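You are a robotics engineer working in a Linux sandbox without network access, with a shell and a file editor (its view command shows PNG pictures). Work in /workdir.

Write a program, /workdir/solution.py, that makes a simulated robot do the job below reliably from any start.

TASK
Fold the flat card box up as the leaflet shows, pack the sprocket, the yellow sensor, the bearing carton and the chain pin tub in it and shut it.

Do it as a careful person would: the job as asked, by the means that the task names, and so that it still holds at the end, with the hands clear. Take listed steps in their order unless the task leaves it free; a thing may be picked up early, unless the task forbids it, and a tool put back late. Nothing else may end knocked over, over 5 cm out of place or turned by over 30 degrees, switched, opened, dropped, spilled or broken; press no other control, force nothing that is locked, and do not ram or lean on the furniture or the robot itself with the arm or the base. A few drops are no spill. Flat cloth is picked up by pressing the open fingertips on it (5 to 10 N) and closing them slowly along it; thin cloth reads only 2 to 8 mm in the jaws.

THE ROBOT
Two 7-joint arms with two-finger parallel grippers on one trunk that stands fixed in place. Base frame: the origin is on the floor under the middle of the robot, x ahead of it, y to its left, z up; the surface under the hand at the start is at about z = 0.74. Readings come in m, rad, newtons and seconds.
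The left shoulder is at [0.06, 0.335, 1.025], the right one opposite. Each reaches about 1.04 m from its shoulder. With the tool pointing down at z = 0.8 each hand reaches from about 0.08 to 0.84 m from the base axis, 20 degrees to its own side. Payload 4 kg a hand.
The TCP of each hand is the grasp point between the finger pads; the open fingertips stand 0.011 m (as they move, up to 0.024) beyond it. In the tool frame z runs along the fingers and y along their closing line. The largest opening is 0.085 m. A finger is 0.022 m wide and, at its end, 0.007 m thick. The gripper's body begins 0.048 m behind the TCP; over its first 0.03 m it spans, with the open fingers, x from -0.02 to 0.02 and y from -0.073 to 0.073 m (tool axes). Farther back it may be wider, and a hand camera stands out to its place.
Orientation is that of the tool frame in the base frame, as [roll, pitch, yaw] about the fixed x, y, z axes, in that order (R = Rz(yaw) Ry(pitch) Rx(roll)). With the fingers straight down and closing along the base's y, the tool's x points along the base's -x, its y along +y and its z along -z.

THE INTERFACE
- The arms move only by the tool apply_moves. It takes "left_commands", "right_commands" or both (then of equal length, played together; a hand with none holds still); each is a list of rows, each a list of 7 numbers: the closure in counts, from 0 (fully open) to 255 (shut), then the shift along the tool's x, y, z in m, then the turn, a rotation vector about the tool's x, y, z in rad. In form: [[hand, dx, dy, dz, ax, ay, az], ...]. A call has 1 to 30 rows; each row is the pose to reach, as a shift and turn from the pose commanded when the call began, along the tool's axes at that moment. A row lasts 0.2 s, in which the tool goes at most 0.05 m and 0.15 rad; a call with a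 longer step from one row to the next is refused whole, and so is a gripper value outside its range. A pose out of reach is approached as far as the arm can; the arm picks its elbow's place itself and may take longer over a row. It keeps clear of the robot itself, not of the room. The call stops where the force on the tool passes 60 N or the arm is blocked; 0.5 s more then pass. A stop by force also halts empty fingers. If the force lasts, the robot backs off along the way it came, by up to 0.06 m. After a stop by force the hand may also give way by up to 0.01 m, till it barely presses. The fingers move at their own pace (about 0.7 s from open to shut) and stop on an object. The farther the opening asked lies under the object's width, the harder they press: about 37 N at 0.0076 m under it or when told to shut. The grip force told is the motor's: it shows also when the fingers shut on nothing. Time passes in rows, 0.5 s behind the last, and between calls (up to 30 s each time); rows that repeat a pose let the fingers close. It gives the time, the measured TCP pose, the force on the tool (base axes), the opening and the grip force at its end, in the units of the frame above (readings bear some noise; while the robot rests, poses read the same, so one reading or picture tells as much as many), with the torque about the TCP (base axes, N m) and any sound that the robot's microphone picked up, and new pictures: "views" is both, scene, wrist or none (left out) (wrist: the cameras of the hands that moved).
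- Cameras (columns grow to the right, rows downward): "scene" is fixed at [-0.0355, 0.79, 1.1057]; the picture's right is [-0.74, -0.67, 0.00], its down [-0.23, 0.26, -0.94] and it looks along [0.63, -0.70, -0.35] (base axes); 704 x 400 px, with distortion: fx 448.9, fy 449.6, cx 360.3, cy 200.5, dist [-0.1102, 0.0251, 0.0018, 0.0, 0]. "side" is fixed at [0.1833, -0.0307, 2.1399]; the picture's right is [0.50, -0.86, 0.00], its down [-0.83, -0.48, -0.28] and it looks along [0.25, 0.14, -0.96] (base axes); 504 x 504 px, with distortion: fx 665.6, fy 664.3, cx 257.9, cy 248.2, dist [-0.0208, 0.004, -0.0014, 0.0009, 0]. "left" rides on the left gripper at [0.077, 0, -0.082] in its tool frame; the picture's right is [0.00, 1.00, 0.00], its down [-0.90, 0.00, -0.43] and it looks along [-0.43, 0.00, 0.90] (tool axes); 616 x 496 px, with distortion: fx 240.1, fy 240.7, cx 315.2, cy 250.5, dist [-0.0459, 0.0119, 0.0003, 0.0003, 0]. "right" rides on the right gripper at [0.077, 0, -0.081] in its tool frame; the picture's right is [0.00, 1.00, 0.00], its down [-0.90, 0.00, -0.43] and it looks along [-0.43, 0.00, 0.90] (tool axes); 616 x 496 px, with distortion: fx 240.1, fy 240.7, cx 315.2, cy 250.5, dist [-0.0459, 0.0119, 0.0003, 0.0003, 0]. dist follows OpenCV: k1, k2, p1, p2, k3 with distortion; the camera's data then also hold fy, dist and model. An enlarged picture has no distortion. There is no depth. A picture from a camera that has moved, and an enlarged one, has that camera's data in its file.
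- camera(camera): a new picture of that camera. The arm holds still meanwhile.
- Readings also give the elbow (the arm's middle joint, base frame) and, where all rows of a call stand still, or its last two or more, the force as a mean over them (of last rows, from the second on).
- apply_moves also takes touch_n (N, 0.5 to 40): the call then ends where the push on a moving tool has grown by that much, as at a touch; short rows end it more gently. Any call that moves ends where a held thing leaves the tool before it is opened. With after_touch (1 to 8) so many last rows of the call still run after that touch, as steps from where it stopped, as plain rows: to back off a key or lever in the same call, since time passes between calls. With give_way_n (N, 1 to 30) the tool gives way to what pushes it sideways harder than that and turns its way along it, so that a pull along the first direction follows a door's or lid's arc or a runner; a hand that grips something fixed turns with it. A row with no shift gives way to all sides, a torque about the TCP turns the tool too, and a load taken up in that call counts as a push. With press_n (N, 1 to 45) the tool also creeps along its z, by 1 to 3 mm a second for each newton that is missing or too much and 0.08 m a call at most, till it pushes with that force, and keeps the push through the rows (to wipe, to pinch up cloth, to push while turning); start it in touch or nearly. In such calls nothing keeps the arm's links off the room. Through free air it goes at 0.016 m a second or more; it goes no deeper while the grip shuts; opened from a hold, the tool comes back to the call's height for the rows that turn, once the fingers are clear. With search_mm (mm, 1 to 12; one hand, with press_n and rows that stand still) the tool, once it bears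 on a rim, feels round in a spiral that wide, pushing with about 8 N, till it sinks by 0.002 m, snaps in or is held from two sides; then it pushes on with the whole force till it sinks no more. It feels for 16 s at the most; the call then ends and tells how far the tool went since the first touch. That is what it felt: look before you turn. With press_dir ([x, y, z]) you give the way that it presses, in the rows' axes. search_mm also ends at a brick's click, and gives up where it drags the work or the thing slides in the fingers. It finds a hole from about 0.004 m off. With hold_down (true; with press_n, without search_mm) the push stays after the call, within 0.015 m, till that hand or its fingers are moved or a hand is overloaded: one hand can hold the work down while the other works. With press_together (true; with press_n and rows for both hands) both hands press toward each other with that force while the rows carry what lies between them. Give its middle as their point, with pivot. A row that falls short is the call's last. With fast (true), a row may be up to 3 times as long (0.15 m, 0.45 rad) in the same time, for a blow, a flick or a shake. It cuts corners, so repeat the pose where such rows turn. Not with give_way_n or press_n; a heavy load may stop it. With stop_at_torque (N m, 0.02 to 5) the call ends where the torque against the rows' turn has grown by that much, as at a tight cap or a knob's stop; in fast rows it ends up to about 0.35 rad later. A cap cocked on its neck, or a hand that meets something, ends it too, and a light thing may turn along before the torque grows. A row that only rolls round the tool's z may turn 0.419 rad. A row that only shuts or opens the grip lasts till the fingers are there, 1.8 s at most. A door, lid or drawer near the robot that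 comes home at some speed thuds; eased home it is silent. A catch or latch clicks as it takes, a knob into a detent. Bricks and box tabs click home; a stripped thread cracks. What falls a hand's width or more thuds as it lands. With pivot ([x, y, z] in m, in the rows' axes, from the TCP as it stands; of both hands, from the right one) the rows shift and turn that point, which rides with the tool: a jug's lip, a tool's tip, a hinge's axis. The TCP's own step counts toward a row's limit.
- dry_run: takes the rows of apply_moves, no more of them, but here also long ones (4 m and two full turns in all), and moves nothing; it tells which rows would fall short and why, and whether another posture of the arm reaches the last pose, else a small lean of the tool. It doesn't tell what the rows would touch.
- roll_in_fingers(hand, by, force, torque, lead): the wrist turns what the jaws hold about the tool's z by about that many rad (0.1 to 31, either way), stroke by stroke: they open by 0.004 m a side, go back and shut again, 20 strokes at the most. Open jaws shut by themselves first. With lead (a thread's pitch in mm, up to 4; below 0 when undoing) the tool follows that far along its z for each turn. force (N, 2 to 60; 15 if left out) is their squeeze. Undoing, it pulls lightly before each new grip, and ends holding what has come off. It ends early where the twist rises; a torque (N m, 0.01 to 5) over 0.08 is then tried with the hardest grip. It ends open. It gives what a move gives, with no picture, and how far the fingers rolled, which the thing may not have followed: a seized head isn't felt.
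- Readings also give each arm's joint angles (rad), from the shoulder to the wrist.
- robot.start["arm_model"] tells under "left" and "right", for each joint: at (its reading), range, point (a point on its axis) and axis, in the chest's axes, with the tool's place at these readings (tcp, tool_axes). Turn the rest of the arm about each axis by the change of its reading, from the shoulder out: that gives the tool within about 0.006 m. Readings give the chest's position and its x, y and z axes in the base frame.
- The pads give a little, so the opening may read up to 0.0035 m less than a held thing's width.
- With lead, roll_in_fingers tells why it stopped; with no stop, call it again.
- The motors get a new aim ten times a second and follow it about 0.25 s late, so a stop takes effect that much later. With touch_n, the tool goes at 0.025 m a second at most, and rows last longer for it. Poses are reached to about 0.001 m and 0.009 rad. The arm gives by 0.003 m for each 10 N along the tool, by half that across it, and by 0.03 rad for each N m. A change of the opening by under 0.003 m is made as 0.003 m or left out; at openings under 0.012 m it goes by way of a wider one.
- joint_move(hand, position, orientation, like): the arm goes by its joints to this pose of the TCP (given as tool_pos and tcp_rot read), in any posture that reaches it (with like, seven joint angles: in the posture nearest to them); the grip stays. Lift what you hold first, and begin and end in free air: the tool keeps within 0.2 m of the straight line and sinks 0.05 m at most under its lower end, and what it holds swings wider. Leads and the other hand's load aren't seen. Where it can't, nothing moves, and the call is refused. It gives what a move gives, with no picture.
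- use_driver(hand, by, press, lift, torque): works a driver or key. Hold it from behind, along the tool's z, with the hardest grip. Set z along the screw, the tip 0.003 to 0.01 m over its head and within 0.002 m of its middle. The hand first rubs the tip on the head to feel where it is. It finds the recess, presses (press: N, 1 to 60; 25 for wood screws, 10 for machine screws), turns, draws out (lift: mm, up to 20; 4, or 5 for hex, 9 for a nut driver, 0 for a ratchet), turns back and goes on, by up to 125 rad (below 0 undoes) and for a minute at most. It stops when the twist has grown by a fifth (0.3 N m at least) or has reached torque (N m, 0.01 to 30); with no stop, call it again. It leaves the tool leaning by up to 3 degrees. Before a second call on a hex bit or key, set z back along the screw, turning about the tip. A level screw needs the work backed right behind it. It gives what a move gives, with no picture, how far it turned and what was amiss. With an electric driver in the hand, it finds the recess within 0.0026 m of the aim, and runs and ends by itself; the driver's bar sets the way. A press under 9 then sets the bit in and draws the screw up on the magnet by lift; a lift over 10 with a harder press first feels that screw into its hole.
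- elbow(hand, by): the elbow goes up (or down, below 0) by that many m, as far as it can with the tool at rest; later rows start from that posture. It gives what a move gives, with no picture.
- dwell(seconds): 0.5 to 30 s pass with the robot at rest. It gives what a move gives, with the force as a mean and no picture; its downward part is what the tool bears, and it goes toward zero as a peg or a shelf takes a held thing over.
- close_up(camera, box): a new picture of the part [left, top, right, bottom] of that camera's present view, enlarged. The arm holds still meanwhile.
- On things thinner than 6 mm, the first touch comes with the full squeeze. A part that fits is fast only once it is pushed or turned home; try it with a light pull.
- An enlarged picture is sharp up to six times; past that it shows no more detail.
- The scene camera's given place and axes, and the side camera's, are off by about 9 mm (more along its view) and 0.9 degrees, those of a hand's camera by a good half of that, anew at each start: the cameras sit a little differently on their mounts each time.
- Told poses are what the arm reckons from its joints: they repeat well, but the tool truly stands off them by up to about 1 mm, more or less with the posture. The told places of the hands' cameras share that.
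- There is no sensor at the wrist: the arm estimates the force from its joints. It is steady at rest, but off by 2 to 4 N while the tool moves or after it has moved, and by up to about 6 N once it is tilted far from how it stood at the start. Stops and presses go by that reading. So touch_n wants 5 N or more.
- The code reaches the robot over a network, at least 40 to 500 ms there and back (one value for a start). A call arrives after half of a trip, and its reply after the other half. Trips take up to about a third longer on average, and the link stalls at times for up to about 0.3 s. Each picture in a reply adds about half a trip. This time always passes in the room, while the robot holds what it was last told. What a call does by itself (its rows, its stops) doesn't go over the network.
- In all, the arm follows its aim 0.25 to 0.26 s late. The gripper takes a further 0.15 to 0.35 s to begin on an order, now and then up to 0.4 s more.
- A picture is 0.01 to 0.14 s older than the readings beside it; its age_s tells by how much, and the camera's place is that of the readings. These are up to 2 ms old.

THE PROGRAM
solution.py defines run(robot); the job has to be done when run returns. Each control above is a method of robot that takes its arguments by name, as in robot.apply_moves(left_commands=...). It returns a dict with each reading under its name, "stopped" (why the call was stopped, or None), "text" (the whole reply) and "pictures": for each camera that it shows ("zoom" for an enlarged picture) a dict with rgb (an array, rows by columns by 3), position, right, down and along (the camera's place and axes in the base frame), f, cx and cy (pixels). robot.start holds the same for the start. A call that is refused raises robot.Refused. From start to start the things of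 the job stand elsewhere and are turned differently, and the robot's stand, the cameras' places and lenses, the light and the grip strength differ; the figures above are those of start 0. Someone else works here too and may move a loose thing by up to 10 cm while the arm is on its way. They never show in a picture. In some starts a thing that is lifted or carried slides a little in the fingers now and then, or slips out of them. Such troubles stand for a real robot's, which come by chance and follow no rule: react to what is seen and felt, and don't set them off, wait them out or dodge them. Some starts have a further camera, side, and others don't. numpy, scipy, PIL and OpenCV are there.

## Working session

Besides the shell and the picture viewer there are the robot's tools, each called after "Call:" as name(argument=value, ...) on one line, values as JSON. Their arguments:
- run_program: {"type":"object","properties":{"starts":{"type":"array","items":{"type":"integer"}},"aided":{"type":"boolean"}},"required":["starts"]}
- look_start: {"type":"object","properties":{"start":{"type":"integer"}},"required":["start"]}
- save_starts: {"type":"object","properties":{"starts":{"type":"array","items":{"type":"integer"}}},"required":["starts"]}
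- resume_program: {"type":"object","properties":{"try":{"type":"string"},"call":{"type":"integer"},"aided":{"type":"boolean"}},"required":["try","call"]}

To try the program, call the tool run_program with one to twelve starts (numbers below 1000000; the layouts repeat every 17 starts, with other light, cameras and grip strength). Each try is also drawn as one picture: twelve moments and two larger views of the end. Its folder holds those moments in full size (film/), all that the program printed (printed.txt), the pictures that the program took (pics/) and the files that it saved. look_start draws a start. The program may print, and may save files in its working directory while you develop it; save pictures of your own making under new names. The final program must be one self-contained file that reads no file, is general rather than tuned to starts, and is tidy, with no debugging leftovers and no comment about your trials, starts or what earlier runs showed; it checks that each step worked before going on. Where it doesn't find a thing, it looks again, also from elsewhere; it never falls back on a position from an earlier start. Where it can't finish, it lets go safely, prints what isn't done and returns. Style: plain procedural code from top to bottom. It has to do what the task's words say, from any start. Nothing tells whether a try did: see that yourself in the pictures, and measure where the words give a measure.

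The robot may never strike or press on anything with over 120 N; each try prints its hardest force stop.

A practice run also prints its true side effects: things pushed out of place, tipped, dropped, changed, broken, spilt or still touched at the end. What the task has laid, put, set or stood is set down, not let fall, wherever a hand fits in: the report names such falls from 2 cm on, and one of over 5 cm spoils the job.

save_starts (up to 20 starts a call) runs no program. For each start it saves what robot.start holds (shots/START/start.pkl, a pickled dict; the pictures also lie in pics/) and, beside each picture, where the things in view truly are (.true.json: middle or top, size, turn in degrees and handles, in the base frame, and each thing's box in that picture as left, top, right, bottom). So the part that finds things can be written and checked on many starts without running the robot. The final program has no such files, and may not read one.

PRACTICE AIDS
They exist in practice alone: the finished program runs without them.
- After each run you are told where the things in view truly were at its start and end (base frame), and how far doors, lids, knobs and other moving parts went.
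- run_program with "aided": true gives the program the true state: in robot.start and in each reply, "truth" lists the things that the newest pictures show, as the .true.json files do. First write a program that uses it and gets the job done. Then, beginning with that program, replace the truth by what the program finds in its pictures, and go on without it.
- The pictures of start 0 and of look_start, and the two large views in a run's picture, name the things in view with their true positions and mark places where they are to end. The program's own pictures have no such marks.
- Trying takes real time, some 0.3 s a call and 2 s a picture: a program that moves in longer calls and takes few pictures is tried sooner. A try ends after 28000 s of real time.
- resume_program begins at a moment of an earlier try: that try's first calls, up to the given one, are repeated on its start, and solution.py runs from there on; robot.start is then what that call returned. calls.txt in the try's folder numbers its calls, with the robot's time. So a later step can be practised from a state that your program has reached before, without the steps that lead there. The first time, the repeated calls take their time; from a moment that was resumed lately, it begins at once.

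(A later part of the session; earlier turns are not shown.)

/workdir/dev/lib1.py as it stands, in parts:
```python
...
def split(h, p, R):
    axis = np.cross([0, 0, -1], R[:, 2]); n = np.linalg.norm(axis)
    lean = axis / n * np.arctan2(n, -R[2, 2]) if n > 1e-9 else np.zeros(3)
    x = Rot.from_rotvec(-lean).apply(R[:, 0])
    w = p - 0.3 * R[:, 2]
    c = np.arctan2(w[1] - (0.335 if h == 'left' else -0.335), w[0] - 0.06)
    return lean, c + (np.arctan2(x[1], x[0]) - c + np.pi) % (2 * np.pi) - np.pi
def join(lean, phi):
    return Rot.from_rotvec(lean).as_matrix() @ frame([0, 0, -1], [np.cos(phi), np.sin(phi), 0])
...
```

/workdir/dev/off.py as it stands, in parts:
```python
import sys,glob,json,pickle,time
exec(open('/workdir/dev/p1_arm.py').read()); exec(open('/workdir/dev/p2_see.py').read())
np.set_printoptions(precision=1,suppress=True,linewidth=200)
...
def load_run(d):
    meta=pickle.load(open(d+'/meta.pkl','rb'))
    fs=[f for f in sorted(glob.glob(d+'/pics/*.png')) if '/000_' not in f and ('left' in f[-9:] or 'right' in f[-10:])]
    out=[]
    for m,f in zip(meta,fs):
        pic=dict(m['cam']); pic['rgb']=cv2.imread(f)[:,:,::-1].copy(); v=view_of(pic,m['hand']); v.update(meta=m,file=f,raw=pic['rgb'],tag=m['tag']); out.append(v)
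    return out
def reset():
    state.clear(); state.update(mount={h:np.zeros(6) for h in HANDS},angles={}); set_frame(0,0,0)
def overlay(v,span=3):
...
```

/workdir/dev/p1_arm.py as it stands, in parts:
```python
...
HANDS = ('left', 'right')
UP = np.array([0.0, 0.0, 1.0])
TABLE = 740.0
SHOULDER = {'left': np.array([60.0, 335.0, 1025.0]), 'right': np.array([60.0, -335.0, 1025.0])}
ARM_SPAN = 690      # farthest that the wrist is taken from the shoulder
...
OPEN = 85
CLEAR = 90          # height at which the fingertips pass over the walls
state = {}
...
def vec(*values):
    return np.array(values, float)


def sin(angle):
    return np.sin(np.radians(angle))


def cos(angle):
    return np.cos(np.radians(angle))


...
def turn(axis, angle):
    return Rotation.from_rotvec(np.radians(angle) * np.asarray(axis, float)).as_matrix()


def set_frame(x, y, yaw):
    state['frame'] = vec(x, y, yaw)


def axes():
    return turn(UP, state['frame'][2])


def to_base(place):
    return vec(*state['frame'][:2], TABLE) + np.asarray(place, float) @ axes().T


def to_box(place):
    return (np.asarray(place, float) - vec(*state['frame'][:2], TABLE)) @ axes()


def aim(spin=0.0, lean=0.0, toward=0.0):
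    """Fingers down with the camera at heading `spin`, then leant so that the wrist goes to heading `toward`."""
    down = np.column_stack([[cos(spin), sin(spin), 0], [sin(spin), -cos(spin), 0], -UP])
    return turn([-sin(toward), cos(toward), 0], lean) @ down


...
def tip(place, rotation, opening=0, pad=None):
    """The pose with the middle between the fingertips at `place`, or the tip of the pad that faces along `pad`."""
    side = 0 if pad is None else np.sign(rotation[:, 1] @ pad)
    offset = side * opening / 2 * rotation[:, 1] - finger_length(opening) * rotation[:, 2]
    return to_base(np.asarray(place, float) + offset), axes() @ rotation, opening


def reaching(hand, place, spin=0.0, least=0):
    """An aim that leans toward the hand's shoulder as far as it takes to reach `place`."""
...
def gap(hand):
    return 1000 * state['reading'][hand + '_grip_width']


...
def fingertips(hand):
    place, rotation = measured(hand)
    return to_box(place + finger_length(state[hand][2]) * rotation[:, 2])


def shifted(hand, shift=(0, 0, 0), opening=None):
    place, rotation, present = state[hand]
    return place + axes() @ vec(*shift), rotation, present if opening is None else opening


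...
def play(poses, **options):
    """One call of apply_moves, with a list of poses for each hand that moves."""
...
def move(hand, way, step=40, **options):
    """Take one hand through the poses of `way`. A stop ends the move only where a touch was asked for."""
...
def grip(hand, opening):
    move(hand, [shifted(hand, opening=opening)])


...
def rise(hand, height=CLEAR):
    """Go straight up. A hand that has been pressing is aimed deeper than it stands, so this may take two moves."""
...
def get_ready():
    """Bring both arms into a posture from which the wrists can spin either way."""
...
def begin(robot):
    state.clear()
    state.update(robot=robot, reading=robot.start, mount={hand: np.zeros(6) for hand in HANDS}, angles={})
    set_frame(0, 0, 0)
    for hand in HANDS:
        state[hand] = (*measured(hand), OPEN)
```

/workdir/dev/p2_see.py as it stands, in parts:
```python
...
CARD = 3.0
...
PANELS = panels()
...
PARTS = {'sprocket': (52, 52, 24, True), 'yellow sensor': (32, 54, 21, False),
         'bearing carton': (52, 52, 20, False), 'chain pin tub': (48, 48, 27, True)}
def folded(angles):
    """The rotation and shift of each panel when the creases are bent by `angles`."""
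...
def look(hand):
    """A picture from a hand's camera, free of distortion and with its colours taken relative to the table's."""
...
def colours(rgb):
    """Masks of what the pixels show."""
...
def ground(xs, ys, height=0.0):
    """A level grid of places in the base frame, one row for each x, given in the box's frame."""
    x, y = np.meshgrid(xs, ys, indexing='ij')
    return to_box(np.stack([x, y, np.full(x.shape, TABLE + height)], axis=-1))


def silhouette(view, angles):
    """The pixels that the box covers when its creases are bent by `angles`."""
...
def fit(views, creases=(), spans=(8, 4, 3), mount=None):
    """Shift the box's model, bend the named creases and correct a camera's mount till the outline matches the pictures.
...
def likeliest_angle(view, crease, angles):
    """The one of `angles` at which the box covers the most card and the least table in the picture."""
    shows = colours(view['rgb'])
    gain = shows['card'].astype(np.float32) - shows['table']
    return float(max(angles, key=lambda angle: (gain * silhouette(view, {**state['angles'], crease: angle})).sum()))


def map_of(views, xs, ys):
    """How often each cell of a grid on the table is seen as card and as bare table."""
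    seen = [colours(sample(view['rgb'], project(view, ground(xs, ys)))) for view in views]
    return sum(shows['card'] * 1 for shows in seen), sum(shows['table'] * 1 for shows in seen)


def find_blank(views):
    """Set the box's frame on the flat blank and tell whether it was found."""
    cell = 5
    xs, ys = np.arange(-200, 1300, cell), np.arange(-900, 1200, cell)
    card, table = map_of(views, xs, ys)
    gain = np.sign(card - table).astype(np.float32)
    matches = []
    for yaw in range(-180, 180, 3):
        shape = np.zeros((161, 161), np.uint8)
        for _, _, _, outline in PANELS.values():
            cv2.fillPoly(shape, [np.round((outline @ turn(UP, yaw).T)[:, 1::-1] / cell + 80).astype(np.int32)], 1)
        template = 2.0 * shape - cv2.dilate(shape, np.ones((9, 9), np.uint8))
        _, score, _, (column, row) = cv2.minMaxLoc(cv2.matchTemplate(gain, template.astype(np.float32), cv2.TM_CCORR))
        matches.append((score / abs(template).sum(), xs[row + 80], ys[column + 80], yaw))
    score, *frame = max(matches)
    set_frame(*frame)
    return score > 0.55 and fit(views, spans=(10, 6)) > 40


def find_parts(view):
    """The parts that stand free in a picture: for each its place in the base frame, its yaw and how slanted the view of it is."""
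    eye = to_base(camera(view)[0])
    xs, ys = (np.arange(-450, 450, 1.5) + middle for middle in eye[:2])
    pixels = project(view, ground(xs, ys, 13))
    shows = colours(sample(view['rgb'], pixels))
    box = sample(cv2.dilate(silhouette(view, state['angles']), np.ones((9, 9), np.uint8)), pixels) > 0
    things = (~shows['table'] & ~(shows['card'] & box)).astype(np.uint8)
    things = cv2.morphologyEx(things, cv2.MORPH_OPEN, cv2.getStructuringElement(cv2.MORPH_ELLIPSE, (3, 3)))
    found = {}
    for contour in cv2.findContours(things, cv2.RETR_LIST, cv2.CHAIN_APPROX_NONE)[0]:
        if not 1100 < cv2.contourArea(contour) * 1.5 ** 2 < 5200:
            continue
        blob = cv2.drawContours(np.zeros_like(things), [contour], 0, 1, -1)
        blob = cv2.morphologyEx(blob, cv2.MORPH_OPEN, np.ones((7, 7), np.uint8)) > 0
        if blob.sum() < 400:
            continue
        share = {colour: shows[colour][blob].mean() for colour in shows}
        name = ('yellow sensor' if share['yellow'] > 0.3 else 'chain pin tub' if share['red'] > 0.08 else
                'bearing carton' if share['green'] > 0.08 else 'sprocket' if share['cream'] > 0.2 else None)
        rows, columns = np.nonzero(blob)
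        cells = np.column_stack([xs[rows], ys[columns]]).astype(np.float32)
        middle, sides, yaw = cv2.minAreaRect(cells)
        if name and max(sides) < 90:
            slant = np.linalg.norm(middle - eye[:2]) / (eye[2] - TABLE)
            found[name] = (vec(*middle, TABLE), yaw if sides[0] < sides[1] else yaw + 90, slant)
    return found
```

```bash
cd /workdir; for d in runs/02[0-4]*; do echo "== $d $(head -c 0 /dev/null)"; sed -n '/^def run/,$p' $d/solution.py | cut -c1-220; done; cat runs/022*/log.txt | cut -c1-150 | tail -22; cat runs/023*/log.txt | cut -c1-150 | tail -14
```

```text
== runs/020_start4 
def run(robot):
    begin(robot, 77); refit()
    h = 'right'; S['w'][h] = 42
    g = lambda y, z, t=8: tip([0, y - 91.5, z], az(0, t, -90), 42, [0, 1, 0])
    m = lambda y, z, t, w=0: tip([0, y - 91.5, z], az(0, t, 90), w)
    move(h, [g(-112, 30), g(-112, 6)])
    move(h, [g(-98, 6), g(-88, 18), g(-72, 29, 0)], step=0.012, views='scene'); ts(h, 'front')
    move(h, [m(-51, 27, 0)] * 6, views='scene'); ts(h, 'pinch')
    way = []
    for k in np.linspace(0, 1, 12)[1:]:
        a, lam, tau = 5 + 83 * k, -25 + 40 * k, 20 * k
        way.append(m(-47.8 * cos(a) + 7 * sin(lam) + 15 * sin(tau), 1.5 + 47.8 * sin(a) + 7 * cos(lam) + 15 * cos(tau), tau))
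    move(h, way[:5], views='scene'); ts(h, 'carry')
    move(h, way[5:], views='scene'); ts(h, 'carry')
    peek('scene', (0, -100, 30))
    wait(6)
    move(h, [here(h, w=42)] * 4 + [m(-30, 75, 0, 42), m(-35, 115, 0, 42), m(-110, 115, -15, 42)], step=0.025, views='scene'); sync(h); ts(h, 'front rest')
    peek('scene', (0, -100, 30))
    roll()
== runs/021_start4 
def run(robot):
    begin(robot, 87); roll()
== runs/022_start4 
def run(robot):
    begin(robot, 95); refit(); h = 'right'; S['w'][h] = 0
    wait(2); ts(h); log(S['r']['right_grip_force'])
    peek('scene', (-50, -80, 10), 0.06)
    peek('side', (-50, -80, 10), 0.1)
    c = shot('right'); u = project(c, W([50, -75, 3]))[0]; log(u)
    zoom('right', [u[0] - 70, u[1] - 56, u[0] + 70, u[1] + 56])
    m = lambda y, z, t=0: tip([0, y - 91.5, z], az(0, t, -90), 0)
    p, R = S['cmd'][h]
    for t in (4, 8, 12):
        move(h, [m(8, 17, t)] * 4, views='scene'); ts(h, 'tilt %d' % t); log(S['r']['right_grip_force'])
    for t in (6, 0):
        move(h, [m(4, 17, t)] * 4, views='scene'); ts(h, 'tilt %d' % t); log(S['r']['right_grip_force'])
    peek('scene', (-50, -80, 10), 0.06)
== runs/023_start4 
def run(robot):
    begin(robot, 108); refit(); h = 'right'; S['w'][h] = 0
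    m = lambda y, z, t=0, w=0: tip([0, y - 91.5, z], az(0, t, -90), w)
    for z in (14, 11, 8):
        move(h, [m(3.5, z)] * 2, views='scene'); ts(h, 'down %d' % z); log(S['r']['right_grip_force'], S['r'].get('sound'), list(S['r'].keys())[-6:])
    peek('scene', (-50, -80, 10), 0.06)
    move(h, [m(3.5, 10, 0, 30)] * 4, views='scene'); ts(h, 'open')
    move(h, [m(3.5, 90, 0, 30)], views='scene'); ts(h, 'up')
    peek('scene', (-50, -80, 10), 0.06)
    peek('scene')
== runs/024_start4 
def run(robot):
    begin(robot, 116); refit(); seat(); wings(); lid_up()
#97  r t=226 tip[ -1. -83.  16.] err[0. 0. 0.] F[1. 9. 2.] w20.9 FW=88.7 IW=66.7 LBE=86.3 LFE=89.6 LS=90.4 RBE=86.3 RFE=89.6 RS=90.3 WT=93.5 |[-1.  0.
17.8
[299.4715 193.6369]
#104 tilt 4 r t=229 tip[ -1. -85.  16.] err[-1. -1. -1.] F[1. 8. 0.] w18.0 IW=81.8 WT=83.5 |[ 1. -0.  1.] y-9 t0
16.3
#105 tilt 8 r t=231 tip[ -1. -86.  17.] err[-1. -2.  0.] F[0. 5. 0.] w15.6 IW=93.2 WT=76.3 |[ 1. -0.  1.] y-9 t0
21.8
#106 tilt 12 r t=232 tip[ -1. -86.  17.] err[-1. -2.  0.] F[-1.  6.  1.] w14.7 IW=98.8 WT=73.1 |[ 1. -0.  1.] y-9 t0
22.1
#107 tilt 6 r t=234 tip[ -1. -88.  17.] err[-1.  0.  0.] F[-1.  7.  0.] w12.8 FW=89.4 IW=103.5 WT=70.7 |[ 1. -1.  1.] y-9 t0
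18.9
#108 tilt 0 r t=236 tip[ -1. -89.  18.] err[-1. -1.  1.] F[0. 6. 1.] w10.3 IW=108.6 WT=69.6 |[ 1. -1.  1.] y-9 t0
14.0
#110 down 14 r t=237 tip[ -1. -88.  18.] err[-1.  0.  4.] F[-3.  3.  8.] w9.7 FW=90.0 IW=109.3 LBE=86.3 LS=90.2 RBE=86.3 RFE=89.6 RS=89.9 WT=70.8 |[ 0
19.8 None ['right_elbow', "right joints allow a turn about the tool's z of", 'chest position', 'chest axes', 'truth', 'pictures']
#111 down 11 r t=238 tip[ -1. -88.  18.] err[-1.  0.  7.] F[-5.  1. 13.] w9.7 IW=108.7 WT=71.5 |[ 0. -0.  1.] y-9 t0
20.0 None ['right_elbow', "right joints allow a turn about the tool's z of", 'chest position', 'chest axes', 'truth', 'pictures']
#112 down 8 r t=239 tip[ -1. -88.  18.] err[-1.  0. 10.] F[-6.  0. 19.] w9.7 IW=107.2 WT=73.0 |[ 0. -0.  1.] y-9 t0
19.8 None ['right_elbow', "right joints allow a turn about the tool's z of", 'chest position', 'chest axes', 'truth', 'pictures']
#115 open r t=241 tip[  1. -92.   9.] err[ 1. -3. -1.] F[ 0. -1.  0.] w30.4 IW=100.9 LFE=89.6 WT=78.1 |[ 0. -0.  1.] y-9 t0
#116 up r t=242 tip[  1. -91.  90.] err[ 1. -3.  0.] F[ 0.  1. -1.] w30.4  |[ 0. -0.  1.] y-9 t0
```

```bash
cd /workdir; python3 - <<'E'
s=open('dev/p2_see.py').read()
old=s[s.index('def find_blank'):s.index('def find_parts')]
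new='''def find_box(views):
    """Search the whole table for the box, set the frame on it and tell whether it was found."""
    cell = 5
    xs, ys = np.arange(-200, 1300, cell), np.arange(-900, 1200, cell)
    card, table = map_of(views, xs, ys)
    gain = np.sign(card - table).astype(np.float32)
    outlines = [PANELS[name][3] @ rotation.T + shift for name, (rotation, shift) in folded(state['angles']).items()]
    matches = []
    for yaw in range(-180, 180, 3):
        shape = np.zeros((161, 161), np.uint8)
        for outline in outlines:
            cv2.fillPoly(shape, [np.round((outline @ turn(UP, yaw).T)[:, 1::-1] / cell + 80).astype(np.int32)], 1)
        template = 2.0 * shape - cv2.dilate(shape, np.ones((9, 9), np.uint8))
        _, score, _, (column, row) = cv2.minMaxLoc(cv2.matchTemplate(gain, template.astype(np.float32), cv2.TM_CCORR))
        matches.append((score / abs(template).sum(), xs[row + 80], ys[column + 80], yaw))
    score, *frame = max(matches)
    set_frame(*frame)
    return score > 0.4 and fit(views, spans=(10, 6)) > 40


def misplaced(view):
    """Whether the picture shows table where the box should be."""
    covered = cv2.erode(silhouette(view, state['angles']), np.ones((5, 5), np.uint8))
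    table = cv2.erode(colours(view['rgb'])['table'].astype(np.uint8), np.ones((5, 5), np.uint8))
    return (covered & table).sum() > 0.015 * covered.sum()


'''
open('dev/p2_see.py','w').write(s.replace(old,new))
E
cat > dev/p3_table.py <<'E'

# ---------------------------------------------------------------- looking round

TRIES = 4
XS, YS = np.arange(100, 1000, 5), np.arange(-700, 900, 5)


def overhead(x, y, height, spin=0, lean=0):
    """The pose of an open hand over a place given in the base frame."""
    return tip(to_box([x, y, TABLE + height]), axes().T @ aim(spin, lean, 180), OPEN)


def stand_aside(hand):
    rise(hand)
    move(hand, [overhead(400, max(500, state['frame'][1] + 330) if hand == 'left' else -250, 220)])


def note_parts(views):
    """Keep the straightest sighting of each part and return the names of those seen."""
    sightings = sorted((item for view in views for item in find_parts(view).items()), key=lambda item: -item[1][2])
    state['parts'].update(sightings)
    return {name for name, _ in sightings}


def survey(hands, wanted):
    """Look over the table from above, and again from other places till the box and the wanted parts are found."""
    for hand in hands:
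        rise(hand, 150)
    for shift in (0, 70, -70):
        views = []
        for x, lean in ((330, 0), (570, 10)):
            for hand in hands:
                y = (300 if hand == 'left' else -180) + shift
                move(hand, [overhead(x - shift / 2, y, 280 - abs(shift) / 2, lean=lean)])
                views.append(look(hand))
        if (len(hands) == 1 or find_box(views)) and note_parts(views) >= set(wanted):
            return views
    raise RuntimeError('the box or a part cannot be found')


def calibrate(hand, views):
    """Find how a hand's camera sits on its mount, from pictures of the blank taken with the wrist spun both ways."""
    views = [view for view in views if view['hand'] == hand]
    middle = to_base([0, 70 if hand == 'left' else -10, 0])
    for spin, shift in ((0, (-40, 0)), (80, (0, -40)), (-75, (0, 50))):
        reach = middle[:2] + shift - SHOULDER[hand][:2]
        x, y = SHOULDER[hand][:2] + reach * min(1, 640 / np.linalg.norm(reach))
        move(hand, [overhead(x, y, 150, spin)])
        views.append(look(hand))
    state['mount'][hand] = np.zeros(6)
    return fit(views, spans=(14, 8, 4, 3), mount=hand) > 120 and not any(misplaced(view) for view in views)


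def inspect(hand, v, *creases, u=0):
    """Look down on the box from over (u, v), find where it stands and measure the named creases."""
    for _ in range(TRIES):
        rise(hand)
        move(hand, [tip([u - 45, v, 205], aim(), OPEN)])
        view = look(hand)
        for spans in ((8, 4), (4, 3)):
            for crease in creases:
                state['angles'][crease] = likeliest_angle(view, crease, range(0, 112, 4))
            agreeing = fit([view], creases, spans)
        if agreeing > 20 and not misplaced(view):
            return view
        for each in HANDS:
            rise(each)
        survey(HANDS, ())
        raise Disturbed
    raise RuntimeError('the box is not where it should be')


def free_room(views):
    """For each cell of the table's map, how far it is from the table's edge and from things that are not of the job."""
    card, table = map_of(views, XS, YS)
    bare = cv2.morphologyEx((table > card).astype(np.uint8), cv2.MORPH_OPEN, np.ones((5, 5), np.uint8))
    labels = cv2.connectedComponents(bare)[1]
    largest = labels == np.bincount(labels[bare > 0]).argmax()
    top = cv2.fillConvexPoly(np.zeros_like(bare), cv2.convexHull(cv2.findNonZero(largest.astype(np.uint8))), 1)
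    cells = ground(XS, YS)
    ours = over_blank(cells, 15)
    for place, _, _ in state['parts'].values():
        ours |= np.linalg.norm(cells - to_box(place), axis=-1) < 55
    free = cv2.morphologyEx(top & (bare | ours), cv2.MORPH_CLOSE, np.ones((5, 5), np.uint8))
    return 5 * cv2.distanceTransform(np.pad(free, 1), cv2.DIST_L2, 5)[1:-1, 1:-1]


def over_blank(places, margin):
    """Whether places in the box's frame lie within `margin` of the rectangle round the flat blank."""
    return (abs(places[..., 0]) < 140 + margin) & (abs(places[..., 1] - 78) < 273 + margin)


# ---------------------------------------------------------------- moving the parts

def grasp_spin(name):
    """The spin of the hand that fits the part and keeps the fingers best clear of its neighbours and the walls."""
    width, length, _, is_round = PARTS[name]
    place, yaw, _ = state['parts'][name]
    place = to_box(place)
    period = 15 if is_round else 90 if width == length else 180
    spins = [spin for spin in (yaw - state['frame'][2] + 90) % period + np.arange(-360, 360, period) if -70 <= spin < 110]
    others = [to_box(other[0]) for other_name, other in state['parts'].items() if other_name != name]

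    def merit(spin):
        fingers = [place + side * (width / 2 + 15) * vec(-sin(spin), cos(spin), 0) for side in (-1, 1)]
        room = [np.linalg.norm(finger - other) - 30 for finger in fingers for other in others]
        room += [abs(abs(finger).max() - 88) for finger in fingers if state['angles']]
        return min(*room, 20) - abs(spin) / 30

    return max(spins, key=merit)


def grasp_pose(name, place, rotation, height, opening):
    """The pose in which the jaws, once they are on the part, hold it with its foot at `height` over `place`."""
    return (*tip([*place[:2], height + 5], rotation, PARTS[name][0])[:2], opening)


def pick(name, height):
    """Take a part from wherever it is now and lift it to `height`. Tells whether the right hand holds it."""
    hand, width = 'right', PARTS[name][0]
    for _ in range(2 * TRIES):
        place = to_box(state['parts'][name][0])
        rotation = reaching(hand, place, grasp_spin(name))
        rise(hand, 70)
        move(hand, [grasp_pose(name, place, rotation, 70, OPEN)])
        if name not in note_parts([look(hand)]):
            move(hand, [tip(place + [-40, 0, 190], reaching(hand, place + 190 * UP), OPEN)])
            if name not in note_parts([look(hand)]):
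                survey([hand], [name])
        elif np.linalg.norm(to_box(state['parts'][name][0]) - place) < 10:
            break
    else:
        raise RuntimeError(f'the {name} cannot be found')
    place = to_box(state['parts'][name][0])
    rotation = reaching(hand, place, grasp_spin(name))
    floor = CARD * (abs(place).max() < 90)
    move(hand, [grasp_pose(name, place, rotation, 33, width + 20)] * 2)
    if move(hand, [grasp_pose(name, place, rotation, floor, width + 20)], touch_n=8)['stopped']:
        return False
    grip(hand, 0)
    if holds(name):
        move(hand, [shifted(hand, height * UP)], step=25)
    return holds(name)


def holds(name):
    return abs(gap('right') - PARTS[name][0]) < 9


def carry(name, spot, spin, height, floor=0.0):
    """Move a part to `spot`, set it down by touch and look whether it stands there."""
    hand = 'right'
    rotation = reaching(hand, spot, spin)
    if pick(name, height):
        move(hand, [grasp_pose(name, spot, rotation, height, 0)], step=25)
        if holds(name):
            move(hand, [grasp_pose(name, spot, rotation, floor + 18, 0)], step=15)
            move(hand, [grasp_pose(name, spot, rotation, floor - 1, 0)], step=4, touch_n=7)
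            state['parts'][name] = (to_base(spot), 0, 0)
    grip(hand, PARTS[name][0] + 9)
    rise(hand)
    move(hand, [tip(spot + [-50, 0, 150], reaching(hand, spot + 150 * UP), OPEN)])
    return name in note_parts([look(hand)]) and np.linalg.norm(to_box(state['parts'][name][0]) - spot) < 12


# ---------------------------------------------------------------- making room

def work_place(room):
    """Where the blank is to lie, square to the robot: in reach of both hands, on the table and off the leaflet."""
    free = XS[(room[:, (YS > -100) & (YS < 470)] > 0).all(axis=1)]
    if len(free) == 0:
        raise RuntimeError('there is no room for the box on the table')
    x = min(max(480, free[0] + 150), free[-1] - 185)
    return vec(x, min(120, np.sqrt(ARM_SPAN ** 2 - (x + 60) ** 2) - 300), 0)


def slide_path(goal):
    """The frames that the blank goes through: first a turn about its middle, then straight to `goal`."""
    middle, yaw = to_base([0, 78, 0])[:2], state['frame'][2]
    frames = [vec(*(middle - 78 * vec(-sin(angle), cos(angle))), angle) for angle in np.linspace(yaw, goal[2], 2 + int(abs(yaw - goal[2]) / 3))]
    return frames + list(np.linspace(frames[-1], goal, 2 + int(np.linalg.norm(goal - frames[-1]) / 12)))


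def in_the_way(places, goal, margin=0):
    """Whether parts at these places in the base frame would be met by the sliding blank or by the hands that fold it."""
    def within(frame, distance):
        return over_blank((places - vec(*frame[:2], TABLE)) @ turn(UP, frame[2]), distance + margin)

    return np.any([within(frame, 45) for frame in slide_path(goal)] + [within(goal, 75)], axis=0)


def clear_parts(room, goal):
    """Set the parts that are in the way aside, each on the nearest free spot."""
    cells = to_base(ground(XS, YS))
    reach = np.linalg.norm(cells[..., :2] - SHOULDER['right'][:2], axis=-1)
    for _ in range(len(PARTS) + TRIES):
        blocking = [name for name in PARTS if in_the_way(state['parts'][name][0], goal)]
        if not blocking:
            return
        name = min(blocking, key=lambda each: state['parts'][each][0][1])
        spacing = np.min([np.linalg.norm(cells - state['parts'][other][0], axis=-1) for other in PARTS if other != name], axis=0)
        cost = np.linalg.norm(cells - state['parts'][name][0], axis=-1) + 20 * np.maximum(0, 100 - spacing)
        cost[(room < 55) | (reach < 290) | (reach > 660) | in_the_way(cells, goal, 20)] = np.inf
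        if np.isinf(cost).all():
            raise RuntimeError(f'there is no free spot for the {name}')
        carry(name, to_box(cells.reshape(-1, 3)[cost.argmin()]), 0, 35)
    raise RuntimeError('the parts could not be cleared away from the blank')


def slide_blank(goal):
    """Press the blank with a finger of each hand and slide it to `goal`."""
    spots = {'left': vec(0, 210, 0), 'right': vec(0, -40, 0)}
    leans = {hand: reaching(hand, spots[hand], least=18) for hand in HANDS}
    for hand in HANDS:
        move(hand, [tip(spots[hand] + CLEAR * UP, leans[hand]), tip(spots[hand] + 15 * UP, leans[hand])])
    for hand in HANDS:
        move(hand, [tip(spots[hand] + UP, leans[hand])] * 2, step=5)
    poses = {hand: [] for hand in HANDS}
    for frame in slide_path(goal):
        set_frame(*frame)
        for hand in HANDS:
            poses[hand].append(tip(spots[hand] + UP, leans[hand]))
    for first in range(0, len(poses['left']), 30):
        if play({hand: poses[hand][first:first + 30] for hand in HANDS})['stopped']:
            break
    for hand in HANDS:
        rise(hand)


def make_room():
    """Find everything, clear the parts away from the blank and bring it to where both hands can work on it."""
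    get_ready()
    for _ in range(TRIES):
        views = survey(HANDS, PARTS)
        stand_aside('right')
        seen = calibrate('left', views)
        stand_aside('left')
        if seen and calibrate('right', views):
            break
    else:
        raise RuntimeError('the blank cannot be measured')
    note_parts(views)
    room = free_room(views)
    goal = work_place(room)
    for _ in range(TRIES):
        error = state['frame'] - goal
        clear_parts(room, goal)
        if np.linalg.norm(error[:2]) < 15 and abs(error[2]) < 3:
            return
        slide_blank(goal)
        stand_aside('left')
        views = [inspect('right', -60)]
        note_parts(views)
    raise RuntimeError('the blank could not be slid into place')

E
sed -i "s/mount={hand: np.zeros(6) for hand in HANDS}, angles={})/mount={hand: np.zeros(6) for hand in HANDS}, angles={}, parts={})/" dev/p1_arm.py
sed -i "s/angles={}); set_frame/angles={},parts={}); set_frame/" dev/off.py
cat > tmp/t3.py <<'E'
exec(open('/workdir/dev/off.py').read()); exec(open('/workdir/dev/p3_table.py').read())
tiles=[]
for d in sorted(glob.glob('/workdir/runs/036*')):
    V=load_run(d); reset(); sv=[v for v in V if v['tag']=='survey']; print(find_box(sv), note_parts(sv))
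    room=free_room(sv); goal=work_place(room); print(goal,[n for n in PARTS if in_the_way(state['parts'][n][0],goal)], [misplaced(v) for v in V])
    cells=to_base(ground(XS,YS))
    im=np.dstack([np.clip(room*2,0,200)+55*(room>0),in_the_way(cells,goal,20)*90,over_blank(ground(XS,YS),0)*120]).astype(np.uint8)
    for p,_,_ in state['parts'].values(): cv2.circle(im,(int((p[1]-YS[0])/5),int((p[0]-XS[0])/5)),5,(255,255,255),-1)
    tiles.append(im[::-1,::-1])
cv2.imwrite('/workdir/tmp/m.png',np.hstack(tiles))
E
python3 tmp/t3.py
```

```text
True {'chain pin tub', 'bearing carton', 'yellow sensor', 'sprocket'}
[520.   73.8   0. ] ['yellow sensor'] [np.False_, np.False_, np.False_, np.False_, np.False_, np.False_, np.False_, np.False_, np.False_, np.False_, np.False_, np.False_, np.False_, np.False_]
True {'chain pin tub', 'bearing carton', 'yellow sensor', 'sprocket'}
[470. 120.   0.] ['sprocket', 'bearing carton'] [np.False_, np.False_, np.False_, np.False_, np.False_, np.False_, np.False_, np.False_, np.False_, np.False_, np.False_, np.False_, np.False_, np.False_]
True {'chain pin tub', 'bearing carton', 'yellow sensor', 'sprocket'}
[515.   81.4   0. ] ['sprocket', 'bearing carton', 'chain pin tub'] [np.False_, np.False_, np.False_, np.False_, np.False_, np.False_, np.False_, np.False_, np.False_, np.False_, np.False_, np.False_, np.False_, np.False_]
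```

View /workdir/tmp/m.png

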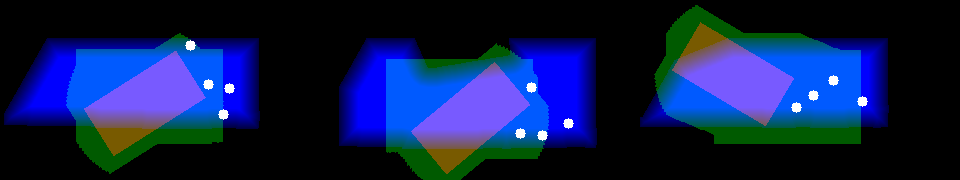

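```bash
cd /workdir; python3 - <<'E'
s=open('dev/p3_table.py').read()
old=s[s.index('def inspect'):s.index('def free_room')]
new='''def inspect(hand, v, *creases, u=0):
    """Look down on the box from over (u, v), find where it stands and measure the named creases.

    Returns the picture, or None if the box had gone elsewhere and had to be sought.
    """
    rise(hand)
    move(hand, [tip([u - 45, v, 205], aim(), OPEN)])
    view = look(hand)
    for spans in ((8, 4), (4, 3)):
        for crease in creases:
            state['angles'][crease] = likeliest_angle(view, crease, range(0, 112, 4))
        agreeing = fit([view], creases, spans)
    if agreeing > 20 and not misplaced(view):
        return view
    survey(HANDS, ())
    return None


'''
s=s.replace(old,new).replace('''        views = [inspect('right', -60)]
        note_parts(views)
''','''        inspect('right', -60)
''')
open('dev/p3_table.py','w').write(s)
E
cat > dev/probe.py <<'E'

# ================================================================ DEV PROBE
import pickle as _pk, time as _tm
np.set_printoptions(precision=1, suppress=True, linewidth=200)
_LOG = open('log.txt', 'w', buffering=1)
P = {'n': 0, 'truth': {}, 'fresh': {}, 'pics': []}
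def log(*a): print('#%d %.0fs' % (P['n'], state['reading']['clock']), *a, file=_LOG)
_call0 = call
def call(control, **arguments):
    r = _call0(control, **arguments)
    P['n'] += 1
    for t in r.get('truth') or []:
        n = t['name'].replace('flat card box ', ''); P['truth'][n] = t; P['fresh'][n] = P['n']
    extra = [l for l in r['text'].split('\n') if l.strip() and not l.startswith(('left_', 'right_', 'left joints', 'right joints', 'chest', 'clock', 'truth'))]
    if extra and control not in ('camera', 'close_up'): log('   says:', ' '.join(extra).replace('the commanded pose is now the measured one', '')[:150])
    if control == 'camera' and arguments['camera'] in HANDS:
        h = arguments['camera']
        P['pics'].append(dict(tag='', n=P['n'], hand=h, truth=dict(P['truth']), fresh=dict(P['fresh']), cam={k: v for k, v in r['pictures'][h].items() if k != 'rgb'},
                              state={k: _pk.loads(_pk.dumps(state[k])) for k in ('frame', 'angles', 'mount', 'parts')}))
        _pk.dump(P['pics'], open('meta.pkl', 'wb'))
    return r
def _tn(n): return {'tuck': 'lid flap', 'floor': 'flat card box'}.get(n, n.replace('near', 'left').replace('far', 'right').replace(' wing', ' lid wing'))
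def _ab(n): return ''.join(w[0] for w in n.split()).upper() if ' ' in n else n
def tbox():
    T = P['truth']; new = lambda n: P['fresh'].get(n, -9) >= P['n'] - 1
    if not T: return ''
    b = T.get('flat card box'); e = '?'
    if new('flat card box'): e = '%s y%.1f' % (to_box(1000 * vec(*b['centre']))[:2].round(0) + 0, b['yaw'] - state['frame'][2])
    ch = ''
    for n in PANELS:
        t = T.get(_tn(n))
        if t and 'now' in t and abs(t['now'] - P.setdefault('last', {}).get(n, 0)) > 0.7: P['last'][n] = t['now']; ch += ' %s=%.1f' % (_ab(n), t['now'])
    return 'err' + e + ' true:' + ch
def ts(h, tag=''):
    if P['truth']: call('camera', camera='scene')
    r = state['reading']
    log(tag, h[0], 'tip', fingertips(h).round(0) + 0, 'F', (axes().T @ r[h + '_force']).round(0) + 0, 'w%.1f g%.0f' % (gap(h), r[h + '_grip_force']), tbox())
def _wrap(name, fmt):
    f = globals().get(name)
    if f is None: return
    def g(*a, **k):
        try: r = f(*a, **k)
        except RuntimeError as e: log(name, 'RAISED', e); raise
        log(name, fmt(r, *a, **k)); return r
    globals()[name] = g
def _perr(n):
    t = P['truth'].get(n)
    return '' if not t else 'vis err %s tilt %s' % ((state['parts'][n][0] - 1000 * vec(*t['centre']))[:2].round(0) + 0, t['tilt'])
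_wrap('inspect', lambda r, h, v, *c, **k: '%s %s %s %s %s' % (h[0], 'ok' if r else 'LOST', state['frame'], ' '.join('%s~%.1f' % (_ab(n), state['angles'][n]) for n in c), tbox()))
_wrap('calibrate', lambda r, h, v: '%s %s %s %s %s' % (h[0], r, state['frame'], state['mount'][h], tbox()))
_wrap('survey', lambda r, *a: '%s %s' % (state['frame'], {n[:3]: p[0][:2].round().tolist() for n, p in state['parts'].items()}))
_wrap('work_place', lambda r, *a: r)
_wrap('pick', lambda r, n, h: '%s %s w%.1f g%.0f %s' % (n, r, gap('right'), state['reading']['right_grip_force'], _perr(n)))
_wrap('carry', lambda r, n, spot, *a, **k: '%s %s to %s off %s %s' % (n, r, to_base(spot)[:2].round(), (to_box(state['parts'][n][0]) - spot)[:2].round(0) + 0, _perr(n)))
def resume(robot, run, n):
    """state as it was at call n of an earlier try"""
    begin(robot); P['n'] = n
    s = _pk.loads(_RESUME); state.update(s)
    for t in robot.start.get('truth') or []: P['truth'][t['name'].replace('flat card box ', '')] = t
    if 'clock' not in robot.start: state['reading'] = robot.dwell(seconds=0.5)
E
cat > dev/r1.py <<'E'
def run(robot):
    begin(robot); make_room()
E
cat > lg <<'E'
#!/bin/bash
cd /workdir; n=$(ls -d runs/* | tail -1 | cut -d/ -f2 | cut -d_ -f1); [ -n "$1" ] && n=$1; for d in runs/${n}*; do echo "== $d"; cat $d/log.txt | sed 's/\[ */[/g; s/  */ /g; s/\. / /g; s/\.\]/]/g; s/\.0\([],]\)/\1/g' | cut -c1-230; grep -v "^$" $d/printed.txt | tail -4 | cut -c1-200; done
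E
./mk p1_arm p2_see p3_table probe r1
```

```text
ok
```

Call:
run_program(starts=[29,22], aided=true)

```text
start 29: the program crashed; ended at 201 s after 121 calls; force stops 0; side effects: none; picture: runs/037_start29/film.png
truly, at the start (base frame, m): flat card box middle [0.586, 0.368, 0.741], turned -31.0 degrees; sprocket middle [0.463, 0.122, 0.752], turned -173.0 degrees; flat card box inside top [0.587, 0.369, 0.743], turned -31.0 degrees; yellow sensor middle [0.497, -0.22, 0.75], turned -152.0 degrees; bearing carton middle [0.522, 0.033, 0.75], turned -41.0 degrees; chain pin tub middle [0.601, -0.07, 0.753], turned 93.0 degrees; flat card box left side middle [0.487, 0.427, 0.741], turned to 0.0 degrees (shut 90.0, open 0.0); flat card box back wall middle [0.645, 0.467, 0.741], turned to -0.0 degrees (shut 90.0, open 0.0); flat card box left back ear middle [0.546, 0.526, 0.741], turned to 0.0 degrees (shut 90.0, open 0.0); flat card box front wall middle [0.527, 0.269, 0.741], turned to -0.0 degrees (shut 90.0, open 0.0); flat card box right side middle [0.685, 0.309, 0.741], turned to 0.0 degrees (shut 90.0, open 0.0); flat card box left front ear middle [0.427, 0.326, 0.741], turned to -0.0 degrees (shut 90.0, open 0.0); flat card box wall top middle [0.513, 0.245, 0.741], turned to -0.0 degrees (shut 90.0, open 0.0); flat card box right back ear middle [0.744, 0.408, 0.741], turned to 0.0 degrees (shut 90.0, open 0.0); flat card box inner wall middle [0.499, 0.222, 0.741], turned to 0.0 degrees (shut 90.0, open 0.0); flat card box lid middle [0.702, 0.562, 0.741], turned to 0.0 degrees (shut 90.0, open 0.0)
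truly, at the end (base frame, m): flat card box middle [0.512, 0.085, 0.742], turned -4.0 degrees; sprocket middle [0.415, -0.28, 0.752], turned -174.0 degrees; flat card box inside top [0.512, 0.087, 0.743], turned -4.0 degrees; yellow sensor middle [0.497, -0.22, 0.75], turned -152.0 degrees; bearing carton middle [0.705, -0.21, 0.75], turned -31.0 degrees; chain pin tub middle [0.603, -0.211, 0.753], turned 93.0 degrees; flat card box front wall middle [0.505, -0.031, 0.742], turned to 0.0 degrees (shut 90.0, open 0.0); flat card box wall top middle [0.503, -0.058, 0.742], turned to 0.1 degrees (shut 90.0, open 0.0); flat card box left front ear middle [0.389, -0.025, 0.742], turned to 0.1 degrees (shut 90.0, open 0.0); flat card box left side middle [0.396, 0.092, 0.742], turned to 0.3 degrees (shut 90.0, open 0.0); flat card box inner wall middle [0.501, -0.085, 0.742], turned to 0.0 degrees (shut 90.0, open 0.0); flat card box right front ear middle [0.62, -0.04, 0.742], turned to 0.1 degrees (shut 90.0, open 0.0); flat card box right side middle [0.627, 0.078, 0.742], turned to 0.2 degrees (shut 90.0, open 0.0); flat card box lid flap middle [0.533, 0.416, 0.742], turned to 0.6 degrees (shut 90.0, open 0.0); flat card box back wall middle [0.519, 0.2, 0.742], turned to -0.0 degrees (shut 90.0, open 0.0); flat card box left back ear middle [0.404, 0.207, 0.742], turned to 0.4 degrees (shut 90.0, open 0.0)
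truly, parts that move: flat card box left side turns from 90 (shut) to 0 (open) degrees: 0 at the start, 0 to 0.3 on the way, 0.3 at the end; flat card box back wall turns from 90 (shut) to 0 (open) degrees: -0 at the start, -0.1 to -0 on the way, -0 at the end; flat card box left back ear turns from 90 (shut) to 0 (open) degrees: 0 at the start, 0 to 0.4 on the way, 0.4 at the end; flat card box front wall turns from 90 (shut) to 0 (open) degrees: -0 at the start, -0 to 0.1 on the way, 0 at the end; flat card box right side turns from 90 (shut) to 0 (open) degrees: 0 at the start, 0 to 0.2 on the way, 0.2 at the end; flat card box left front ear turns from 90 (shut) to 0 (open) degrees: -0 at the start, -0 to 0.1 on the way, 0.1 at the end; flat card box wall top turns from 90 (shut) to 0 (open) degrees: -0 at the start, -0 to 0.1 on the way, 0.1 at the end; flat card box right back ear turns from 90 (shut) to 0 (open) degrees: 0 at the start, 0 to 0.1 on the way, 0.1 at the end
Traceback (most recent call last):
  File "solution.py", line 775, in run
    begin(robot); make_room()
                  ~~~~~~~~~^^
  File "solution.py", line 712, in make_room
    raise RuntimeError('the blank could not be slid into place')
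RuntimeError: the blank could not be slid into place

start 22: the program crashed; ended at 89 s after 51 calls; force stops 0; side effects: none; picture: runs/037_start22/film.png
truly, at the start (base frame, m): flat card box middle [0.459, 0.078, 0.741], turned 40.0 degrees; sprocket middle [0.337, -0.108, 0.752], turned 111.0 degrees; flat card box inside top [0.458, 0.079, 0.743], turned 40.0 degrees; yellow sensor middle [0.39, -0.355, 0.75], turned -165.0 degrees; bearing carton middle [0.567, -0.165, 0.75], turned 2.0 degrees; chain pin tub middle [0.33, -0.222, 0.753], turned -44.0 degrees; flat card box back wall middle [0.384, 0.167, 0.741], turned to -0.0 degrees (shut 90.0, open 0.0); flat card box right side middle [0.548, 0.153, 0.741], turned to 0.0 degrees (shut 90.0, open 0.0); flat card box left side middle [0.371, 0.004, 0.741], turned to 0.0 degrees (shut 90.0, open 0.0); flat card box front wall middle [0.534, -0.01, 0.741], turned to -0.0 degrees (shut 90.0, open 0.0); flat card box right back ear middle [0.473, 0.241, 0.741], turned to 0.0 degrees (shut 90.0, open 0.0); flat card box left back ear middle [0.297, 0.092, 0.741], turned to 0.0 degrees (shut 90.0, open 0.0); flat card box wall top middle [0.551, -0.031, 0.741], turned to -0.0 degrees (shut 90.0, open 0.0); flat card box right front ear middle [0.623, 0.063, 0.741], turned to -0.0 degrees (shut 90.0, open 0.0); flat card box left front ear middle [0.447, -0.086, 0.741], turned to -0.0 degrees (shut 90.0, open 0.0); flat card box inner wall middle [0.569, -0.052, 0.741], turned to 0.0 degrees (shut 90.0, open 0.0)
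truly, at the end (base frame, m): flat card box middle [0.459, 0.078, 0.741], turned 40.0 degrees; sprocket middle [0.423, -0.25, 0.752], turned 105.0 degrees; flat card box inside top [0.458, 0.079, 0.743], turned 40.0 degrees; yellow sensor middle [0.39, -0.355, 0.75], turned -165.0 degrees; bearing carton middle [0.565, -0.2, 0.75], turned 42.0 degrees; chain pin tub middle [0.33, -0.222, 0.753], turned -44.0 degrees; flat card box lid middle [0.313, 0.251, 0.741], turned to -0.0 degrees (shut 90.0, open 0.0); flat card box right lid wing middle [0.392, 0.322, 0.741], turned to 0.0 degrees (shut 90.0, open 0.0); flat card box lid flap middle [0.245, 0.332, 0.741], turned to 0.0 degrees (shut 90.0, open 0.0); flat card box back wall middle [0.384, 0.167, 0.741], turned to -0.0 degrees (shut 90.0, open 0.0); flat card box left lid wing middle [0.23, 0.185, 0.741], turned to 0.0 degrees (shut 90.0, open 0.0); flat card box right back ear middle [0.473, 0.241, 0.741], turned to 0.0 degrees (shut 90.0, open 0.0); flat card box left back ear middle [0.297, 0.092, 0.741], turned to 0.0 degrees (shut 90.0, open 0.0); flat card box left front ear middle [0.447, -0.086, 0.741], turned to -0.0 degrees (shut 90.0, open 0.0); flat card box right side middle [0.548, 0.153, 0.741], turned to 0.0 degrees (shut 90.0, open 0.0); flat card box left side middle [0.371, 0.004, 0.741], turned to 0.0 degrees (shut 90.0, open 0.0)
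truly, parts that move: flat card box back wall turns from 90 (shut) to 0 (open) degrees: -0 at the start, -0 to -0 on the way, -0 at the end; flat card box right side turns from 90 (shut) to 0 (open) degrees: 0 at the start, 0 to 0 on the way, 0 at the end; flat card box left side turns from 90 (shut) to 0 (open) degrees: 0 at the start, 0 to 0 on the way, 0 at the end; flat card box front wall turns from 90 (shut) to 0 (open) degrees: -0 at the start, -0 to -0 on the way, -0 at the end; flat card box right back ear turns from 90 (shut) to 0 (open) degrees: 0 at the start, 0 to 0 on the way, 0 at the end; flat card box left back ear turns from 90 (shut) to 0 (open) degrees: 0 at the start, 0 to 0 on the way, 0 at the end; flat card box wall top turns from 90 (shut) to 0 (open) degrees: -0 at the start, -0 to -0 on the way, -0 at the end; flat card box right front ear turns from 90 (shut) to 0 (open) degrees: -0 at the start, -0 to -0 on the way, -0 at the end
Traceback (most recent call last):
  File "solution.py", line 775, in run
    begin(robot); make_room()
                  ~~~~~~~~~^^
  File "solution.py", line 709, in make_room
    slide_blank(goal)
    ~~~~~~~~~~~^^^^^^
  File "solution.py", line 674, in slide_blank
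    move(hand, [tip(spots[hand] + CLEAR * UP, leans[hand]), tip(spots[hand] + 15 * UP, leans[hand])])
    ~~~~^^^^^^^^^^^^^^^^^^^^^^^^^^^^^^^^^^^^^^^^^^^^^^^^^^^^^^^^^^^^^^^^^^^^^^^^^^^^^^^^^^^^^^^^^^^^^
  File "solution.py", line 180, in move
    raise RuntimeError(f'the {hand} hand could not finish a move ({stop or "out of reach"})')
RuntimeError: the left hand could not finish a move (out of reach)
```

```bash
cd /workdir; ./lg
```

```text
== runs/037_start22
#10 23s survey [456.8 84 39.6] {'spr': [334, -101], 'bea': [564, -158], 'cha': [324, -215], 'yel': [384, -342]}
#17 35s calibrate l True [458.2 78.1 40 ] [7 3.4 4.5 0.2 -0.3 -0 ] err[1 -1] y-0.0 true:
#24 51s calibrate r True [459 78.6 40.3] [3.1 0.7 -4.7 0.5 0.5 0.3] err[0 0] y-0.3 true:
#24 51s work_place [465 120 0]
#30 61s pick bearing carton True w52.4 g36 vis err [-1 1] tilt 0
#37 69s carry bearing carton True to [565 -200] off [0 0] vis err [0 0] tilt 0
#43 77s pick sprocket True w52.4 g36 vis err [1 0] tilt 0
#46 82s says: stopped in row 5 (right hand): the force on the tool changed by as much as was asked; the commanded pose now lies on the row's line, as far along as t
#50 86s carry sprocket True to [425 -250] off [-2 2] vis err [0 0] tilt 0
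#51 89s says: left hand out of reach, approached as far as the arm can: row 7 (row 7: joint 4 at its end (1 is at the shoulder); short by 0.006 m and 0.017 rad)
    ~~~~^^^^^^^^^^^^^^^^^^^^^^^^^^^^^^^^^^^^^^^^^^^^^^^^^^^^^^^^^^^^^^^^^^^^^^^^^^^^^^^^^^^^^^^^^^^^^
  File "solution.py", line 180, in move
    raise RuntimeError(f'the {hand} hand could not finish a move ({stop or "out of reach"})')
RuntimeError: the left hand could not finish a move (out of reach)
== runs/037_start29
#10 23s survey [586.2 364.9 -30.8] {'cha': [602, -67], 'spr': [464, 120], 'bea': [526, 32], 'yel': [494, -214]}
#17 35s calibrate l True [586.2 367.3 -30.7] [-2.5 -1.5 3.7 -0.1 0.3 -0.2] err[-1 0] y-0.3 true:
#24 49s calibrate r True [585.7 365.9 -30.8] [3 1.9 -6.2 -0 0.2 -0.1] err[-1 2] y-0.2 true:
#24 49s work_place [515 81.4 0 ]
#30 58s pick chain pin tub True w46.8 g34 vis err [-3 1] tilt 0
#37 66s carry chain pin tub True to [600 -210] off [1 1] vis err [-2 1] tilt 0
#43 74s pick bearing carton True w52.0 g35 vis err [0 0] tilt 0
#50 83s carry bearing carton True to [705 -210] off [0 -1] vis err [0 -1] tilt 0
#56 92s pick sprocket True w52.4 g34 vis err [2 0] tilt 0
#63 102s carry sprocket True to [415 -280] off [1 0] vis err [1 0] tilt 0
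#82 139s survey [509.6 145.8 -19.7] {'cha': [603, -212], 'spr': [415, -281], 'bea': [707, -211], 'yel': [497, -219]}
#82 139s inspect r LOST [509.6 145.8 -19.7] err[-1 1] y-0.3 true: NW=0.9
#100 167s survey [506.9 96.8 -11.4] {'cha': [604, -212], 'spr': [414, -281], 'bea': [707, -211], 'yel': [496, -219]}
#100 167s inspect r LOST [506.9 96.8 -11.4] err[-1 1] y-0.6 true: FW=0.8
#111 186s inspect r ok [509.5 85.4 -6.1] err[-1 2] y0.1 true:
#121 200s inspect r ok [511.6 82.9 -3.4] err[0 2] y-0.6 true:
                  ~~~~~~~~~^^
  File "solution.py", line 712, in make_room
    raise RuntimeError('the blank could not be slid into place')
RuntimeError: the blank could not be slid into place
```

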